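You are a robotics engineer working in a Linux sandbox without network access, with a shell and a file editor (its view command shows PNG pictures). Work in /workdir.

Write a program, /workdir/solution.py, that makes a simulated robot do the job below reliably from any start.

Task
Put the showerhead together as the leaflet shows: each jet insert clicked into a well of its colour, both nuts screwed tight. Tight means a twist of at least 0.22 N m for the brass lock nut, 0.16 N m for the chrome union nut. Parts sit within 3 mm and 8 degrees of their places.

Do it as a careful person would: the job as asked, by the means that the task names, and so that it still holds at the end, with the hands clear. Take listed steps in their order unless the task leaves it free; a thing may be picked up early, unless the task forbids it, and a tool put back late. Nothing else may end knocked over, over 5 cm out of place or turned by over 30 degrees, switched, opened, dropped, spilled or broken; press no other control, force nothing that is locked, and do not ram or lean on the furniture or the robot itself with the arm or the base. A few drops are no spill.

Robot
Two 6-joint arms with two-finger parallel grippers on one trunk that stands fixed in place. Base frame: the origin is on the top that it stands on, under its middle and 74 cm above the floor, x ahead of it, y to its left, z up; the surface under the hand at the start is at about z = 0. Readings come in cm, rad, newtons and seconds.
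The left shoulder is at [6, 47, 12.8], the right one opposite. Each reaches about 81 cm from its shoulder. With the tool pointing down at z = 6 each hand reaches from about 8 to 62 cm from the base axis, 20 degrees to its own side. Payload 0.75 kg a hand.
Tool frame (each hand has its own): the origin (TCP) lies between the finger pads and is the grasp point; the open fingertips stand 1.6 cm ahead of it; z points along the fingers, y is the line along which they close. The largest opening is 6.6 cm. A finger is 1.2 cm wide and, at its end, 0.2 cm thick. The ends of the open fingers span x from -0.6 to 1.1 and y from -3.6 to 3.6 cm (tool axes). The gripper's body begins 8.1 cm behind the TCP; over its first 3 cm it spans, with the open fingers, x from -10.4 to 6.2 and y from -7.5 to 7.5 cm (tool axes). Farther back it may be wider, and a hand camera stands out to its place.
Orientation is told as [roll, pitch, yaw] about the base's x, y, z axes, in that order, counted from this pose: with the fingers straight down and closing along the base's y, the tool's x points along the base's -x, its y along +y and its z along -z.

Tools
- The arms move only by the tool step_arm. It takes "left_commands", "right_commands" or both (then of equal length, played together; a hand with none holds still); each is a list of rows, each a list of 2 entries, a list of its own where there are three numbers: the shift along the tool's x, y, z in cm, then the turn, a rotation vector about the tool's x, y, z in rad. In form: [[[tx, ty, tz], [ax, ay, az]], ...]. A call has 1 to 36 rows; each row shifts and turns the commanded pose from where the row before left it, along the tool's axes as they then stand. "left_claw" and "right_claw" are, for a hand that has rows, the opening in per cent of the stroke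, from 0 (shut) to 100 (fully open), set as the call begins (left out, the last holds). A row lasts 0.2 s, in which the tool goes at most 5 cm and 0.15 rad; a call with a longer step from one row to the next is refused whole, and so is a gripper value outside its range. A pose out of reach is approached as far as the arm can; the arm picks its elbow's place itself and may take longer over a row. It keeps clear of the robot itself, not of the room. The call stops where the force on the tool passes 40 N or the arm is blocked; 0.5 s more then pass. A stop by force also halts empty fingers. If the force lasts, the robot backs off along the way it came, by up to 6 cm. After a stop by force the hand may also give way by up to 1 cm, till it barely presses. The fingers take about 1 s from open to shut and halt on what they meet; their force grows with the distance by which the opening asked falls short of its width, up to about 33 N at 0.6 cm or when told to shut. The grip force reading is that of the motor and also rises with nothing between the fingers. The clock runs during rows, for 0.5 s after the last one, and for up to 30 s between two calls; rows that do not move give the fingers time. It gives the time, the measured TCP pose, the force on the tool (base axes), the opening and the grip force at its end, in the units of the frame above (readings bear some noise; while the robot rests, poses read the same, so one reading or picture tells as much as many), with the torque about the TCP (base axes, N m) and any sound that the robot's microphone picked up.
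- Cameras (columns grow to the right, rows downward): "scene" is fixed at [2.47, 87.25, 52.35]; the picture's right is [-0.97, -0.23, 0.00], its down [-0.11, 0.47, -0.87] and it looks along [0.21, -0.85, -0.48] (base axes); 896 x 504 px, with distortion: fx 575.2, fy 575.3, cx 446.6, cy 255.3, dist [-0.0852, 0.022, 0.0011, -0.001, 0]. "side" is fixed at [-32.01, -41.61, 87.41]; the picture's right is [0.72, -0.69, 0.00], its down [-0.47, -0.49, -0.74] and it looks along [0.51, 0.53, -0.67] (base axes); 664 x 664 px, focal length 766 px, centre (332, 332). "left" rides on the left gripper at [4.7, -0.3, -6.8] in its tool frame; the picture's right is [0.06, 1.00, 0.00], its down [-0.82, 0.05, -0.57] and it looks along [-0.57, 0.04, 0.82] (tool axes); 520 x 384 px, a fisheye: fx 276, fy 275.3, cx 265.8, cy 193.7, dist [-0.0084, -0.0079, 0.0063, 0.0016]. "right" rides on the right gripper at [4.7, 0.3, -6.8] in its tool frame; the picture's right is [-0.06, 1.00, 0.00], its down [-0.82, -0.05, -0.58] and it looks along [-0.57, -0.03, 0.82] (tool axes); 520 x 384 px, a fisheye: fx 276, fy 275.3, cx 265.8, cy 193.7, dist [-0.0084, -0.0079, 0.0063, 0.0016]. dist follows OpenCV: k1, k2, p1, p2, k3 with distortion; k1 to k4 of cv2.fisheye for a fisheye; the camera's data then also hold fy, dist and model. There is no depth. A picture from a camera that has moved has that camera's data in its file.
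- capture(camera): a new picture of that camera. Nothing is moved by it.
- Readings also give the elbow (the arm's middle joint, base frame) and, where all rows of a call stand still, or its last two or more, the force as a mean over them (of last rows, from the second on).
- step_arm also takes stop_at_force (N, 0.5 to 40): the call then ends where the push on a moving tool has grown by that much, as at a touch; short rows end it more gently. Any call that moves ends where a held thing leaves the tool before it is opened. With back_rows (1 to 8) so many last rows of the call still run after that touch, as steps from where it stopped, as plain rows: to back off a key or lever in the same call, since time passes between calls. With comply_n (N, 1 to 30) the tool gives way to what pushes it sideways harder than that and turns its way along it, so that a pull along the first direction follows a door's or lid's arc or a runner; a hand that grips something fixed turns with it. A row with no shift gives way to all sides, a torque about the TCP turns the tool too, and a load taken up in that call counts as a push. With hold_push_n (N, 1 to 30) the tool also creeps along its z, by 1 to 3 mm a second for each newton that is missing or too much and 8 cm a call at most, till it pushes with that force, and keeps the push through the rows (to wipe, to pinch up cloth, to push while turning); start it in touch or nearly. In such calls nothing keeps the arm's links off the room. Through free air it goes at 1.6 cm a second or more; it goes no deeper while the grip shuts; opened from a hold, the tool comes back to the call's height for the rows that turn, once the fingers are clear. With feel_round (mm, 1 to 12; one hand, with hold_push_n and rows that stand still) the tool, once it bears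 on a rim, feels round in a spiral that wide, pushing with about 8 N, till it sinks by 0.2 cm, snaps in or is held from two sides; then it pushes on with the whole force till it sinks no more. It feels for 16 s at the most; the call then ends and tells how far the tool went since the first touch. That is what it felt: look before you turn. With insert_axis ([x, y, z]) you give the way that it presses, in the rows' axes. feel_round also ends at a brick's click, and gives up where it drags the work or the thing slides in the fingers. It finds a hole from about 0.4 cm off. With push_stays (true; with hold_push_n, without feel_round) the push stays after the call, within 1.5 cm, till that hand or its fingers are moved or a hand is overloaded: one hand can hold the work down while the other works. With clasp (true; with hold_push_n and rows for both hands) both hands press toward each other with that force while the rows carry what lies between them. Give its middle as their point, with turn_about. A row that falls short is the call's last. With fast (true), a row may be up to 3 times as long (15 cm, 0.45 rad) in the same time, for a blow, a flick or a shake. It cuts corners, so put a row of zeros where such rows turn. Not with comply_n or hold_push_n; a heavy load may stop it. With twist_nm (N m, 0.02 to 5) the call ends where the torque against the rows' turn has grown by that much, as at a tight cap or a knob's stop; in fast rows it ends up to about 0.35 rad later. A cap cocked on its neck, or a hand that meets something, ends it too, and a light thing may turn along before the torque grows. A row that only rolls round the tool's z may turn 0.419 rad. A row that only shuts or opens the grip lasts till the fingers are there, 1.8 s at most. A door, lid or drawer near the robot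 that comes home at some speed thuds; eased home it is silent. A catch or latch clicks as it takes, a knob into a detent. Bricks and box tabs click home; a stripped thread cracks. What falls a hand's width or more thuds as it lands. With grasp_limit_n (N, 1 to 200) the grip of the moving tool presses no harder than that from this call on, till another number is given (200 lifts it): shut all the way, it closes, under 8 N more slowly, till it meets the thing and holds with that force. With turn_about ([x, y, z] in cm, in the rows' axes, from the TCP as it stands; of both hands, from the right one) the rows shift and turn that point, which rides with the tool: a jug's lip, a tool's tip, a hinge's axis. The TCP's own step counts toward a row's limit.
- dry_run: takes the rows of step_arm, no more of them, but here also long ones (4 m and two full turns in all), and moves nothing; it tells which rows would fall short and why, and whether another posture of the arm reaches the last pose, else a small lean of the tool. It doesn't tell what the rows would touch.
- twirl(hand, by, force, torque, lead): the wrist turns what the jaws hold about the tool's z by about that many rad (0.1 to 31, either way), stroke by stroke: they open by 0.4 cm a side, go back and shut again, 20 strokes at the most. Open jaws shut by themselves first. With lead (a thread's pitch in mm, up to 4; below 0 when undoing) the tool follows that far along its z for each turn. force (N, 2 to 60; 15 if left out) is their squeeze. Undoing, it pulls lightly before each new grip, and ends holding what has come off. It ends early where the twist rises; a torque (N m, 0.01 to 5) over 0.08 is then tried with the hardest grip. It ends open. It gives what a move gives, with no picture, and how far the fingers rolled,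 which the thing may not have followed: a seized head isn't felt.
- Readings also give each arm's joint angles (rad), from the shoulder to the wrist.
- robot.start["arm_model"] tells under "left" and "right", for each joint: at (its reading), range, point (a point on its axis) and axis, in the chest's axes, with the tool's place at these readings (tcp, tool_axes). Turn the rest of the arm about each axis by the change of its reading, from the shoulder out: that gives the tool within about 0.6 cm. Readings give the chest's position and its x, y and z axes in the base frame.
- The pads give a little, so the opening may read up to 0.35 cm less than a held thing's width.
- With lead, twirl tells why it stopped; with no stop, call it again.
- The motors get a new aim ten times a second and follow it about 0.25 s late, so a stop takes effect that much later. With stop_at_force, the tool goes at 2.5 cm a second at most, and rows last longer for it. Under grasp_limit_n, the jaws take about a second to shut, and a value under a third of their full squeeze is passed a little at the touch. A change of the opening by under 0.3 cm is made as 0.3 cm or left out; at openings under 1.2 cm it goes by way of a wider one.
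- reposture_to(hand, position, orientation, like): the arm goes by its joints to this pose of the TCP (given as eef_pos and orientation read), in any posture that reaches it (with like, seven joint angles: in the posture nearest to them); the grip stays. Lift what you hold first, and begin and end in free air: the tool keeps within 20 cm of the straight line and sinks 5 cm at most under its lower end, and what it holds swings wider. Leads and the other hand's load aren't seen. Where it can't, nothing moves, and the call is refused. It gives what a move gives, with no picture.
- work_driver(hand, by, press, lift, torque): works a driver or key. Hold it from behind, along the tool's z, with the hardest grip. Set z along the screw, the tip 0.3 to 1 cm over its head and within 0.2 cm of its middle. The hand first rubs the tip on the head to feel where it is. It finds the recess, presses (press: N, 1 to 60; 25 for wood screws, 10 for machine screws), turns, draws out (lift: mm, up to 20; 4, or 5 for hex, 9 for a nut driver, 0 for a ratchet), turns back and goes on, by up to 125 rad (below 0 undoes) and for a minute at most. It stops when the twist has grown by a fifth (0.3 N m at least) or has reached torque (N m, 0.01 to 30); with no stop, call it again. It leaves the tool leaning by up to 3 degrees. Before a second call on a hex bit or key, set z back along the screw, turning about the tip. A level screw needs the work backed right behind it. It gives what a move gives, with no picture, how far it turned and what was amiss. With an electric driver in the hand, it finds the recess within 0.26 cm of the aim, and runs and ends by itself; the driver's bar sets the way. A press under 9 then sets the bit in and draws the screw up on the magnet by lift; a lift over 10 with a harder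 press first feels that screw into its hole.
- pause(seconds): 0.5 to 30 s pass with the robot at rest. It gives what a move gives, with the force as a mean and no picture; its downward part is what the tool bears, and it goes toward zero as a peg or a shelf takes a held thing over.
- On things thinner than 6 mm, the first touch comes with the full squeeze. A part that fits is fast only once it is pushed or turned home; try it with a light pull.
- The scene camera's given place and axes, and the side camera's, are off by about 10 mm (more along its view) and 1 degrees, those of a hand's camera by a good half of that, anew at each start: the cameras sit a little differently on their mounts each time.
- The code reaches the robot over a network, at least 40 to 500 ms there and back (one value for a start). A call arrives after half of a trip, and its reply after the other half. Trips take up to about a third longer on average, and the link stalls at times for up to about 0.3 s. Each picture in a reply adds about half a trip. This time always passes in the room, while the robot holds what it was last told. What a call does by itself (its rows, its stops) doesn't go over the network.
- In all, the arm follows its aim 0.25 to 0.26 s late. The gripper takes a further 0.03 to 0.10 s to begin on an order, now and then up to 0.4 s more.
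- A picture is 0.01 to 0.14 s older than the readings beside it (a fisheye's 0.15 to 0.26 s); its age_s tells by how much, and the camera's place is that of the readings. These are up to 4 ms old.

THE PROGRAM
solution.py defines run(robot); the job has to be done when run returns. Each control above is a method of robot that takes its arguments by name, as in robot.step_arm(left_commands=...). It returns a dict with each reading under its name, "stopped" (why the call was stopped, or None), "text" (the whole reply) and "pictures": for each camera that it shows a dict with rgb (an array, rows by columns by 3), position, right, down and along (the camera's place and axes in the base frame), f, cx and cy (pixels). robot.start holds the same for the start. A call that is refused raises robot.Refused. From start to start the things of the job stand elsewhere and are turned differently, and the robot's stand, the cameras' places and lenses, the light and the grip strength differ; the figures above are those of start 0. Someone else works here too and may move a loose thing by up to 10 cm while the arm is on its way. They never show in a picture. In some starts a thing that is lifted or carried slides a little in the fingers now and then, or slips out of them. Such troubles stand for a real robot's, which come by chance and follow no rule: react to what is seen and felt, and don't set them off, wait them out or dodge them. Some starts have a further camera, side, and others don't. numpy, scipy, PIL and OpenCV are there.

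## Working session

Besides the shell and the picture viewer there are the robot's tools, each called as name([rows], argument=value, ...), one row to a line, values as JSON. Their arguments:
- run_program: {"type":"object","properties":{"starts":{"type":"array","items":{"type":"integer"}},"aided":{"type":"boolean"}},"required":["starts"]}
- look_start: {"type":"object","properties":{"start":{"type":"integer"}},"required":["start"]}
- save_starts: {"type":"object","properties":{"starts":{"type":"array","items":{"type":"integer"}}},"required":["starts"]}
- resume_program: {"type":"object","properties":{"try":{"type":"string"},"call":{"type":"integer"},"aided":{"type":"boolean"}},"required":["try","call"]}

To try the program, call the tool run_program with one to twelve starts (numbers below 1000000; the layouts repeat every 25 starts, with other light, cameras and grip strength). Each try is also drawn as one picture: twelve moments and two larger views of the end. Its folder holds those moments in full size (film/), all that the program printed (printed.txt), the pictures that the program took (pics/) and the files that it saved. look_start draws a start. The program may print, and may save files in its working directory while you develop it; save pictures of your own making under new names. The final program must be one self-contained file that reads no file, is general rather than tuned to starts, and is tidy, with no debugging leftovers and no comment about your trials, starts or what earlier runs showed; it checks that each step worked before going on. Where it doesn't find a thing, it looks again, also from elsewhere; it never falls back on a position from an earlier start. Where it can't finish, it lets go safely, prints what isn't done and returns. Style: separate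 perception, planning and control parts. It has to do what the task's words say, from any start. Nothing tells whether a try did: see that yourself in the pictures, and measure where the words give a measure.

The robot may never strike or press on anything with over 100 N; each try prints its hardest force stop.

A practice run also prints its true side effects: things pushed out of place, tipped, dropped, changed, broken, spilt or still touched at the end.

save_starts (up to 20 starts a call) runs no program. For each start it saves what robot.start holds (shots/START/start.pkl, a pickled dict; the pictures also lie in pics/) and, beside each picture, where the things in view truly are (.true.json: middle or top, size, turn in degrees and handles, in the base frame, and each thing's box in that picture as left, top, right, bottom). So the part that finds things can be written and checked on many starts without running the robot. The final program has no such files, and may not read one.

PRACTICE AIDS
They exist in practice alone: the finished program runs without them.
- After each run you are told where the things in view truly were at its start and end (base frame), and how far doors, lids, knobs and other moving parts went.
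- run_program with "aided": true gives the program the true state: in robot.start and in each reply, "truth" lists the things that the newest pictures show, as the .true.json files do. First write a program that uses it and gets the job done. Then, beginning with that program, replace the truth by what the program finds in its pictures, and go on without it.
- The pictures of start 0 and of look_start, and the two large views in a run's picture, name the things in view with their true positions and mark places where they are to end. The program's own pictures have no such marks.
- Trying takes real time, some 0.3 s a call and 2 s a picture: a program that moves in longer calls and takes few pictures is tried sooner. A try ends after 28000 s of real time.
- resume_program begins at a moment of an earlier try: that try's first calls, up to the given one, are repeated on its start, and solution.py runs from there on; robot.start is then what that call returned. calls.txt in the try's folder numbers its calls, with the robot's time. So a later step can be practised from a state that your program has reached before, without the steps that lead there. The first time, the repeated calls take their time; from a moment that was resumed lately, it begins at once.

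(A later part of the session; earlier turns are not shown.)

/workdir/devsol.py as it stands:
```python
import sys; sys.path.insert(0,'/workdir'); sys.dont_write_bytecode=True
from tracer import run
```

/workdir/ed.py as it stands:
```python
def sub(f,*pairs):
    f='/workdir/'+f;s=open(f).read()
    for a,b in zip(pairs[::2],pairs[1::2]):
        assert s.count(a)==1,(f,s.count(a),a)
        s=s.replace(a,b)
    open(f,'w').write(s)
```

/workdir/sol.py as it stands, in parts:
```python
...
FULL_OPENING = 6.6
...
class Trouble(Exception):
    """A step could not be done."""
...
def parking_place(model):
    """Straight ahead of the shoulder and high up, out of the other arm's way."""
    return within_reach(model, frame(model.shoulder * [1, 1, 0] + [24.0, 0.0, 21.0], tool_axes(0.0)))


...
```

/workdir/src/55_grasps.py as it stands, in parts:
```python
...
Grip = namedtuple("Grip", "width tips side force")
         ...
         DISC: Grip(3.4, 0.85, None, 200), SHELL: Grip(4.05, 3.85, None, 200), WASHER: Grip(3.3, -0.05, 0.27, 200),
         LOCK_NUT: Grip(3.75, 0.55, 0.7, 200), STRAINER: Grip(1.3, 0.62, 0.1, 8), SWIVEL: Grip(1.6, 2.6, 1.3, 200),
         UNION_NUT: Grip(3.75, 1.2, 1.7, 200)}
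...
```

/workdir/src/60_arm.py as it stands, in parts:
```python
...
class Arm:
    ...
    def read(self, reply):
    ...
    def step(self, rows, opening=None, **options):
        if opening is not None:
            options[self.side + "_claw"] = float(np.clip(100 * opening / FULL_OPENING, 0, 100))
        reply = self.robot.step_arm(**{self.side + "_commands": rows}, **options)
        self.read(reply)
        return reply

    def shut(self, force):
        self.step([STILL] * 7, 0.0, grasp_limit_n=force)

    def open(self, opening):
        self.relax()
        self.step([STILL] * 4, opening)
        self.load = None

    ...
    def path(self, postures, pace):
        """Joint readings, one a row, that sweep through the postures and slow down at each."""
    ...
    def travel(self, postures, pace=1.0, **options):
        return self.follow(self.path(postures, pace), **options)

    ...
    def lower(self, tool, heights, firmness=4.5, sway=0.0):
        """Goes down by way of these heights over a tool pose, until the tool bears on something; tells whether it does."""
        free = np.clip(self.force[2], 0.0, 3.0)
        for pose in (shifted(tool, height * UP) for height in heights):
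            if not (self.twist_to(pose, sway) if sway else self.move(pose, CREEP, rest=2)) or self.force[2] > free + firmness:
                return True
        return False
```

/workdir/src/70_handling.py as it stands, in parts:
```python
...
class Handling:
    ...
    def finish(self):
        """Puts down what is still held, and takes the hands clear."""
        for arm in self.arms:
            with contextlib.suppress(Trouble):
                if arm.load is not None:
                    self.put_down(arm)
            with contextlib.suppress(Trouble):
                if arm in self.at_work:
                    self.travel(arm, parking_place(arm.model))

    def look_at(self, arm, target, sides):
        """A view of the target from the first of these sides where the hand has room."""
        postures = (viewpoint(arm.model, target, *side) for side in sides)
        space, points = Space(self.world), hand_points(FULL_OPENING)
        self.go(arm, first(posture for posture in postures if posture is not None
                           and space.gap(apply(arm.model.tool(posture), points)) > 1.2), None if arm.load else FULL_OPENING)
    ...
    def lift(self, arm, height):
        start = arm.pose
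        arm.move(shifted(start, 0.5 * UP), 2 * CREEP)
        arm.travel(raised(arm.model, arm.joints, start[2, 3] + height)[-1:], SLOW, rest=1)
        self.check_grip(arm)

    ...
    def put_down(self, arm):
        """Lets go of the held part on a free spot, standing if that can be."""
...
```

```bash
cd /workdir && cat src/30_kit.py src/40_shapes.py
```

```text
# =============================================================================
# Perception: the board with the face plate, and the arms' calibration on it
# =============================================================================

class Kit:
    """The work board and the face plate in its holder."""

    def __init__(self, place, colours):
        self.place = np.array(place, float)
        self.colours = list(colours)

    @property
    def pose(self):
        return frame(self.place[:3], rotation(UP * self.place[3]))

    @staticmethod
    def well_layout(height):
        return np.array([WELL_CIRCLE * heading(k * np.pi / 3) + height * UP for k in range(6)])

    def wells(self, height=WELL_FLOOR):
        return apply(self.pose, self.well_layout(height))

    def stem(self, height=STEM_TOP):
        return apply(self.pose, height * UP)

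    def peg(self):
        return apply(self.pose, (*PEG, PEG_TOP))

    def pillars(self):
        return np.c_[apply(self.pose, KIT_PILLARS[:, :3] * [1, 1, 0])[:, :2], KIT_PILLARS[:, 2:] + [0.0, self.place[2]]]

    def off_board(self, points):
        """How far points lie outside the board's outline; below zero inside it."""
        return (np.abs(apply(inverse(self.pose), points)[..., :2] - BOARD_MIDDLE) - BOARD_HALF).max(-1)

    def ground(self, points, margin=0.0):
        """The height of the board or the table under these points, with the board taken wider by a margin."""
        return self.place[2] + np.where(self.off_board(points) < margin, BOARD_TOP, 0.0)

    def wells_outline(self, view, pose, wells=range(6)):
        """The outline of these wells and of the stem's top."""
        eye, ring, lines = apply(inverse(pose), view.eye), circle(28), []
        for well, colour in ((self.well_layout(0.0)[k], self.colours[k]) for k in wells):
            far_side = ring @ (well - eye * [1, 1, 0]) > -WELL_RADIUS
            heights = np.where(far_side, WELL_TOP, WELL_FLOOR + 0.2)
            lines.append((well + WELL_RADIUS * ring + heights[:, None] * UP, ring, colour))
            lines.append((well + 1.03 * ring + WELL_FLOOR * UP, ring, "dark"))
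        lines.append((0.53 * ring + STEM_TOP * UP, ring, "dark"))
        return seen_part(view, pose, level_outline(lines))

    def whole_outline(self, view, pose):
        half, lines = BOARD_HALF - BOARD_MARGIN, []
        for outward in ([1, 0], [-1, 0], [0, 1], [0, -1]):
            spots = BOARD_MIDDLE + half * outward + np.linspace(-0.97, 0.97, 50)[:, None] * np.abs(outward[::-1]) * half
            lines.append((np.c_[spots, np.full(50, BOARD_TOP)], np.tile([*outward, 0.0], (50, 1)), "blue"))
        return joined([self.wells_outline(view, pose), seen_part(view, pose, level_outline(lines))])

    def sight(self, view, guess):
        """The kit's pose as a view shows it, or None."""
        fit = align([view], self.wells_outline, guess, (4, 5, 3), lambda pose: difference(pose, guess)[3:] / 0.03)
        if fit.matched < 100:
            return None
        fit = align([view], self.whole_outline, fit.pose, (10, 6, 3, 2))
        return fit if fit.share > 0.55 else None


def level_outline(lines):
    """An outline from level lines, each given as points, outward directions and the paint inside."""
    outwards = np.vstack([line[1] for line in lines])
    return Outline(np.vstack([line[0] for line in lines]), cross(UP, outwards), outwards,
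                   np.vstack([np.tile(CONTRAST[line[2]], (len(line[0]), 1)) for line in lines]))


def fingers_outline(view, tool):
    """The edges of the open fingers that stand out against what lies behind them."""
    lines = []
    for cuts, side in zip(finger_corners(view.opening), (1, -1)):
        for start, end, count, outward in ((cuts[1, 3], cuts[0, 3], 20, (1, 0.3 * side, 0.5)),
                                           (cuts[0, 2], cuts[0, 0], 8, (0, -side, 0.2)),
                                           (cuts[0, 0], cuts[2, 0], 20, (-0.3, -side, 0))):
            lines.append([np.linspace(start, end, count + 4)[2:-2]]
                         + [np.tile(row, (count, 1)) for row in (end - start, outward, CONTRAST["dark"])])
    points, tangents, outwards, contrasts = map(np.vstack, zip(*lines))
    return Outline(apply(tool, points), tangents @ tool[:3, :3].T, outwards @ tool[:3, :3].T, contrasts)


def sight_fingers(view):
    """The tool's pose as its own camera shows it, or None."""
    outline = fingers_outline(view, view.tool)
    shifts = np.stack(np.meshgrid(*[np.arange(-1.5, 1.51, 0.15)] * 3), -1).reshape(-1, 1, 3)
    pixels, normals = view.project(outline.points + shifts), view.normals(outline)[1]
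    brightness = np.log(view.value + 0.03)
    rises = view.sample(brightness, pixels + 4 * normals) - view.sample(brightness, pixels - 4 * normals)
    guess = shifted(view.tool, shifts[np.clip(rises, -0.6, 0.6).mean(1).argmax(), 0])
    fit = align([view], fingers_outline, guess, (5, 4, 3, 2), lambda pose: difference(pose, guess)[3:] / 0.01)
    return fit if fit.share > 0.6 else None


def find_wells(view):
    """Six wells in a ring, as (middle, bearing of the first, {index: (pixel, colour)}); or None."""
    pitch, span = 0.2, np.arange(-36.0, 36.0, 0.2)
    origin = view.on_level([view.centre[0], 0.5 * view.centre[1]], WELL_TOP - 0.2)
    grid = origin + np.stack([*np.meshgrid(span, span), np.zeros((len(span), len(span)))], -1)
    pixels = view.project(grid)
    radius = np.hypot(*np.meshgrid(np.arange(-11, 12), np.arange(-11, 12))) * pitch
    ring, rest = (radius > 1.1) & (radius < 1.65), (radius < 0.8) | ((radius > 2.0) & (radius < 2.3))
    kernel = (ring / ring.sum() - rest / rest.sum()).astype(np.float32)
    spots = []
    for colour in ("green", "orange"):
        low, high, _ = COLOURS[colour]
        paint = (view.hue > low) & (view.hue < high + 8) & (view.saturation > (0.2 if colour == "green" else 0.36))
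        answer = cv2.filter2D(view.sample((paint * view.clear).astype(np.float32), pixels), -1, kernel)
        for row, column in np.argwhere((answer > 0.25) & (answer == cv2.dilate(answer, np.ones((15, 15))))):
            spots.append((complex(*grid[row, column, :2]), pixels[row, column], colour, answer[row, column]))
    spots = sorted(spots, key=lambda spot: -spot[3])[:24]
    places, sixth = np.array([spot[0] for spot in spots]), np.exp(1j * np.pi / 3 * np.arange(6))
    best, best_score = None, 0.0
    for one, other in itertools.permutations(places, 2):
        if abs(abs(other - one) - WELL_CIRCLE) > 0.8:
            continue
        middle = one + (other - one) * sixth[1]
        misses = np.abs(middle + (one - middle) * sixth[:, None] - places)
        found = {k: spots[miss.argmin()] for k, miss in enumerate(misses) if miss.min() < 1.0}
        score = sum(spot[3] for spot in found.values())
        if len(found) >= 5 and score > best_score:
            best_score = score
            best = (np.array([middle.real, middle.imag]), float(np.angle(one - middle)),
                    {k: spot[1:3] for k, spot in found.items()})
    return best


def pose_from_wells(view, guess, wells):
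    """The kit's pose that fits the wells' pixels, near a guess."""
    points = Kit.well_layout(WELL_TOP - 0.2)[list(wells)]
    pixels = np.array([pixel for pixel, _ in wells.values()])

    def misses(step):
        return np.r_[(view.project(apply(nudged(guess, step), points)) - pixels).ravel(), step / ([3.0] * 3 + [0.05] * 3)]

    return nudged(guess, least_squares(misses, np.zeros(6), loss="soft_l1", x_scale=[1, 1, 1, 0.05, 0.05, 0.05]).x)


def renumbered(wells, by):
    return {(index - by) % 6: well for index, well in wells.items()}


def find_kit(view):
    """The kit from a picture that shows all six wells, turned so that its board covers what is blue; or None."""
    ring = find_wells(view)
    if ring is None or len(ring[2]) < 6:
        return None
    middle, yaw, wells = ring
    blue = view.mask("blue").astype(np.float32)
    ground = np.stack(np.meshgrid(np.arange(-36.0, 36.5), np.arange(-36.0, 36.5), [BOARD_TOP]), -1)[:, :, 0]
    board = (np.abs(ground[..., :2] - BOARD_MIDDLE) < BOARD_HALF).all(-1)
    choices = []
    for k in range(6):
        turned = renumbered(wells, k)
        kit = Kit([*middle, 0.0, yaw + k * np.pi / 3], [turned[i][1] for i in range(6)])
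        fit = kit.sight(view, pose_from_wells(view, kit.pose, turned))
        if fit is not None:
            points = apply(fit.pose, ground)
            seen = view.shows(points) & (np.linalg.norm(ground, axis=-1) > 9.0)
            choices.append((np.mean((view.sample(blue, view.project(points)) > 0.5)[seen] == board[seen]), k, kit))
    agreement, _, kit = max(choices, default=(0.0, 0, None))
    return kit if agreement > 0.7 else None


class Sighting:
    """A fitted pose as it lay before the camera, and how sure each of its six numbers is."""

    def __init__(self, view, fit, floor):
        self.model, self.readings, self.camera, self.pose = view.model, view.readings, view.pose, fit.pose
        self.whiten = np.linalg.inv(np.linalg.cholesky(np.linalg.inv(fit.information) + np.diag(floor) ** 2))

    def misses(self, in_camera):
        return self.whiten @ difference(self.camera @ in_camera, self.pose)


class Calibration:
    """Finds the arms' errors and the kit's place from what the hand cameras show of the kit and the fingers."""

    def __init__(self):
        self.kit = None
        self.of_kit, self.of_fingers = [], []

    def add_fingers(self, view):
        fit = sight_fingers(view)
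        if fit is not None:
            self.of_fingers.append(Sighting(view, fit, [0.03] * 3 + [0.02] * 3))
            self.solve()
            view.relocate()
        return fit is not None

    def add_kit(self, view):
        self.kit = self.kit or find_kit(view)
        if self.kit is None:
            return False
        guess, ring = self.kit.pose, find_wells(view)
        if ring is not None:
            guess = pose_from_wells(view, guess, renumbered(ring[2], round((self.kit.place[3] - ring[1]) / (np.pi / 3))))
        fit = self.kit.sight(view, guess)
        if fit is not None:
            self.of_kit.append(Sighting(view, fit, [0.025] * 3 + [0.0015] * 3))
            self.solve()
            view.relocate()
        return fit is not None

    def solve(self):
        models = list(dict.fromkeys(sighting.model for sighting in self.of_kit + self.of_fingers))
        kit, count = self.kit or Kit(np.zeros(4), []), len(ArmModel.SPREAD)

        def misses(values):
            kit.place = values[:4].copy()
            for k, model in enumerate(models):
                model.errors = values[4 + k * count:][:count].copy()
            return np.concatenate([s.misses(inverse(s.model.camera(s.readings)) @ kit.pose) for s in self.of_kit]
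                                  + [s.misses(inverse(s.model.seat())) for s in self.of_fingers]
                                  + [values[4:], [values[2] / 0.1], (values[:4] - start[:4]) / 100])

        start = np.concatenate([kit.place] + [model.errors for model in models])
        values = least_squares(misses, start, loss="soft_l1", f_scale=3.0, x_scale="jac", max_nfev=12).x
        self.misses = misses(values)[:6 * len(self.of_kit + self.of_fingers)]
# =============================================================================
# Perception: the parts' shapes
# =============================================================================

class Shape:
    """A turned part. Its frame has the origin in the middle of its foot and z along its axis.

    The profile runs from the top down round the outside, as (radius, height, paint of the next stretch).
    The tilts, in degrees, are those at which the part may come to rest: standing, leaning, lying or upside down.
    """

    def __init__(self, name, colour, tilts, profile):
        self.name, self.colour, self.tilts = name, colour, tilts
        self.corners = np.array([corner[:2] for corner in profile], float)
        self.paints = np.array([corner[2] for corner in profile[:-1]] + [""])
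        self.contrasts = np.array([CONTRAST[paint] for paint in self.paints[:-1]] + [(0.0, 0.0, 0.0)])
        self.radius, self.height = self.corners.max(0)
        self.foot_radius = self.corners[self.corners[:, 1] == 0, 0].max()
        self.surface = np.vstack([radius * circle(int(8 + 5 * radius)) + height * UP for radius, height in self.corners])

    def cast(self, eye, rays):
        """Which stretch of the profile each ray meets first (-1 for none), and how far from the eye."""
        (r0, z0), (dr, dz) = self.corners[:-1].T, np.diff(self.corners, axis=0).T
        dz = np.where(np.abs(dz) < 1e-3, 1e-3, dz)
        rise = rays[:, 2:] + 1e-9
        slope = rays[:, :2, None] / rise[:, None]
        start, change = eye[:2, None] + slope * (z0 - eye[2]), slope * dz
        a = (change ** 2).sum(1) - dr ** 2 + 1e-12
        b = (start * change).sum(1) - r0 * dr
        root = b ** 2 - a * ((start ** 2).sum(1) - r0 ** 2)
        shares = (-b + np.array([-1, 1])[:, None, None] * np.sqrt(np.maximum(root, 0))) / a
        distances = (z0 + shares * dz - eye[2]) / rise
        distances = np.where((root >= 0) & (shares >= 0) & (shares <= 1) & (distances > 0), distances, np.inf).min(0)
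        nearest = distances.min(1)
        return np.where(np.isfinite(nearest), distances.argmin(1), -1), nearest

    def lines(self, eye):
        """Points and tangents on the rims and on the flanks' contours; and which lie on a sharp rim."""
        points, tangents, sharp = [], [], []
        stretches = np.diff(self.corners, axis=0)
        for k, (radius, height) in enumerate(self.corners):
            if radius > 0:
                ring = circle(int(np.clip(32 * radius, 12, 90)))
                points.append(radius * ring + height * UP)
                tangents.append(cross(UP, ring))
                bend = unit(stretches[k - 1]) @ unit(stretches[k % len(stretches)])
                sharp.append(np.full(len(ring), bend < 0.5))
        for (radius, height), (dr, dz) in zip(self.corners, stretches):
            cosine = (radius + dr / min(dz, -1e-6) * (eye[2] - height)) / (np.hypot(*eye[:2]) + 1e-9)
            if dz < -0.25 and abs(cosine) < 0.97:
                count = int(-5 * dz) + 1
                for side in (1, -1):
                    outward = heading(bearing(eye) + side * np.arccos(cosine))
                    shares = (np.arange(count)[:, None] + 0.5) / count
                    points.append((radius + shares * dr) * outward + (height + shares * dz) * UP)
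                    tangents.append(np.tile(dr * outward + dz * UP, (count, 1)))
                    sharp.append(np.zeros(count, bool))
        return np.vstack(points), unit(np.vstack(tangents)), np.concatenate(sharp)

    def outline(self, view, pose):
        """The edges that a view shows of the part at this pose."""
        eye = apply(inverse(pose), view.eye)
        points, tangents, sharp = self.lines(eye)
        distances = np.linalg.norm(points - eye, axis=1)
        outwards = unit(cross(points - eye, tangents))
        (inside, near), (outside, far), (before, _), (beyond, _) = (
            self.cast(eye, unit(points - eye + pixels / view.focal[0] * distances[:, None] * outwards))
            for pixels in (-0.05, 0.05, -1.2, 1.2))
        contrasts = self.contrasts[before] - self.contrasts[beyond]
        on_top = np.abs(np.minimum(near, far) - distances) < 0.2
        steps = np.abs(np.minimum(near, 1e3) - np.minimum(far, 1e3)) > 0.4
        painted = (self.contrasts[inside] != self.contrasts[outside]).any(1)
        keep = on_top & (steps | painted | (sharp & (inside != outside) & (before >= 0) & (beyond >= 0)))
        return seen_part(view, pose, Outline(points[keep], tangents[keep], outwards[keep], contrasts[keep]))

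    def lowest(self, pose):
        """The height of the part's lowest point."""
        upright = pose[2, 2]
        return pose[2, 3] + (self.corners @ [-np.sqrt(max(1 - upright ** 2, 0.0) + 1e-6), upright]).min()

    def pillars(self, pose):
        """Pillars (x, y, radius, top) that together enclose the part."""
        radii, heights = np.maximum(self.corners[:-1], self.corners[1:]).T
        middles = apply(pose, heights[:, None] * UP)
        return np.c_[middles[:, :2], radii, middles[:, 2] + radii * np.hypot(*pose[:2, 2])]

    def middle(self, pose):
        return apply(pose, self.height / 2 * UP)


def insert_shape(colour):
    return Shape(colour + " jet insert", colour, (0, 30, 90, 180), [
        (0, 1.9, "dark"), (0.28, 1.9, colour), (0.46, 1.9, "dark"), (0.79, 1.9, colour), (1.13, 1.9, colour),
        (1.2, 1.83, colour), (1.2, 0.12, colour), (1.08, 0, colour), (0, 0)])


INSERTS = {colour: insert_shape(colour) for colour in ("green", "orange")}
DISC = Shape("spreader disc", "white", (0, 7), [
    (0.95, 0.2, "metal"), (0.95, 1.8, "white"), (1.69, 1.8, "white"), (1.69, 0.41, "white"), (5.98, 0.41, "white"),
    (5.98, 0, "white"), (1.1, 0, "metal"), (0.95, 0.2)])
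SHELL = Shape("back shell", "metal", (0, 5), [
    (0.95, 3.55, "metal"), (0.95, 4.7, "metal"), (2.02, 4.7, "metal"), (2.02, 3.55, "metal"), (6.7, 2.3, "metal"),
    (6.95, 1.9, "metal"), (6.95, 0, "metal"), (6.7, 0, "metal"), (6.6, 2.1, "metal"), (0.95, 3.55)])
WASHER = Shape("rubber washer", "dark", (0, 15), [
    (0.92, 0.3, "dark"), (0.92, 0.53, "dark"), (1.58, 0.53, "dark"), (1.66, 0.45, "dark"), (1.66, 0.08, "dark"),
    (1.58, 0, "dark"), (1.0, 0, "dark"), (0.92, 0.3)])
LOCK_NUT = Shape("brass lock nut", "brass", (0, 20, 105, 180), [
    (0, 2.06, "dark"), (0.48, 2.06, "brass"), (1.29, 2.06, "brass"), (1.29, 2.6, "brass"), (1.47, 2.6, "brass"),
    (1.47, 1.38, "brass"), (1.86, 1.38, "brass"), (1.86, 0, "brass"), (0.85, 0, "dark"), (0, 0)])
STRAINER = Shape("red strainer", "red", (0, 35, 115), [
    (0, 1.38, "metal"), (0.47, 1.38, "metal"), (0.65, 1.2, "metal"), (0.65, 0.19, "red"), (1.15, 0.19, "red"),
    (1.15, 0, "red"), (0, 0)])
SWIVEL = Shape("brass swivel", "brass", (0, 20, 98), [
    (0, 4.4, "dark"), (0.5, 4.4, "brass"), (0.68, 4.4, "brass"), (0.79, 4.29, "brass"), (0.79, 2.0, "brass"),
    (1.04, 2.0, "brass"), (1.17, 1.55, "brass"), (1.11, 0, "brass"), (0.81, 0, "dark"), (0, 0)])
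UNION_NUT = Shape("chrome union nut", "metal", (0, 20, 90, 180), [
    (0, 3.2, "dark"), (0.88, 3.2, "metal"), (1.87, 3.2, "metal"), (1.88, 0, "metal"), (1.55, 0, "dark"), (0, 0)])
# In the leaflet's order.
PARTS_LIST = [*INSERTS.values()] * 3 + [DISC, SHELL, WASHER, LOCK_NUT, STRAINER, SWIVEL, UNION_NUT]
```

```bash
cd /workdir && cat > /tmp/e1.py <<'EOF'
import sys; sys.path.insert(0,'/workdir')
from ed import sub
sub('src/55_grasps.py',"STRAINER: Grip(1.3, 0.62, 0.1, 8)","STRAINER: Grip(1.3, 0.62, 0.1, 15)")
sub('src/60_arm.py','''        reply = self.robot.step_arm(**{self.side + "_commands": rows}, **options)
        self.read(reply)
''','''        try:
            reply = self.robot.step_arm(**{self.side + "_commands": rows}, **options)
        except self.robot.Refused as refusal:
            raise Trouble(f"a move of the {self.side} arm was refused: {refusal}") from refusal
        self.read(reply)
''')
sub('src/70_handling.py','''        for arm in self.arms:
            with contextlib.suppress(Trouble):
                if arm.load is not None:
                    self.put_down(arm)
            with contextlib.suppress(Trouble):
                if arm in self.at_work:
                    self.travel(arm, parking_place(arm.model))
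''','''        for arm in self.arms:
            with contextlib.suppress(Trouble):
                if arm.load is not None:
                    self.put_down(arm)
            with contextlib.suppress(Trouble):
                if arm.load is not None:
                    arm.lower(arm.pose, np.arange(-0.5, -30.0, -0.5))
                    arm.open(min(arm.opening + 1.6, FULL_OPENING))
                    self.lift(arm, 3.5)
            with contextlib.suppress(Trouble):
                if arm in self.at_work:
                    self.travel(arm, parking_place(arm.model))
''')
EOF
python3 /tmp/e1.py && python3 build.py && cat rec.py && cp devsol.py solution.py
```

```text
2124 lines
"""dev: records every call and reply; Replay feeds them back offline."""
import pickle,time,sys,traceback,cv2,numpy as np
def pack(r):
    r=dict(r)
    if r.get('pictures'):
        r['pictures']={k:{**p,'rgb':cv2.imencode('.png',np.ascontiguousarray(p['rgb']),[cv2.IMWRITE_PNG_COMPRESSION,1])[1]} for k,p in r['pictures'].items()}
    return r
def unpack(r):
    r=dict(r)
    if r.get('pictures'): r['pictures']={k:{**p,'rgb':cv2.imdecode(p['rgb'],1)} for k,p in r['pictures'].items()}
    return r
class Rec:
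    def __init__(s,robot):
        s._r=robot;s.start=robot.start;s.Refused=robot.Refused;s._f=open('rec.pkl','wb');s.n=0;s.last=robot.start;s.truth=robot.start.get('truth')
        pickle.dump(('start',{},pack(robot.start)),s._f)
    def __getattr__(s,name):
        def call(**kw):
            try: r=getattr(s._r,name)(**kw)
            except s.Refused as e:
                pickle.dump((name,kw,{'refused':str(e)}),s._f);s._f.flush();raise
            s.n+=1;s.last=r;s.truth=r.get('truth',s.truth)
            pickle.dump((name,kw,pack(r)),s._f);s._f.flush();return r
        return call
def load(d):
    out=[]
    with open(d+'/rec.pkl','rb') as f:
        while True:
            try: out.append(pickle.load(f))
            except Exception: return out
class End(BaseException): pass
class Replay:
    class Refused(Exception): pass
    def __init__(s,d,stop=None): s.L=load(d);s.start=s.last=unpack(s.L[0][2]);s.n=0;s.stop=stop;s.truth=s.start.get('truth')
    def __getattr__(s,name):
        def call(**kw):
            s.n+=1
            if s.n>=len(s.L) or (s.stop and s.n>s.stop): raise End('end')
            n,k,r=s.L[s.n]
            if n!=name: raise End(f'diverged at {s.n}: {n} recorded, {name} asked')
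            if 'refused' in r: raise s.Refused(r['refused'])
            s.last=r;s.truth=r.get('truth',s.truth);return unpack(r)
        return call
def wrap(fn):
    def run(robot):
        so=sys.stdout;sys.stdout=open('out.txt','w',buffering=1);t=time.time();c=time.process_time()
        try: fn(Rec(robot))
        except Exception: traceback.print_exc(file=sys.stdout);print(traceback.format_exc()[-300:],file=so)
        print('real',round(time.time()-t),'cpu',round(time.process_time()-c));sys.stdout.close();sys.stdout=so
    return run
```

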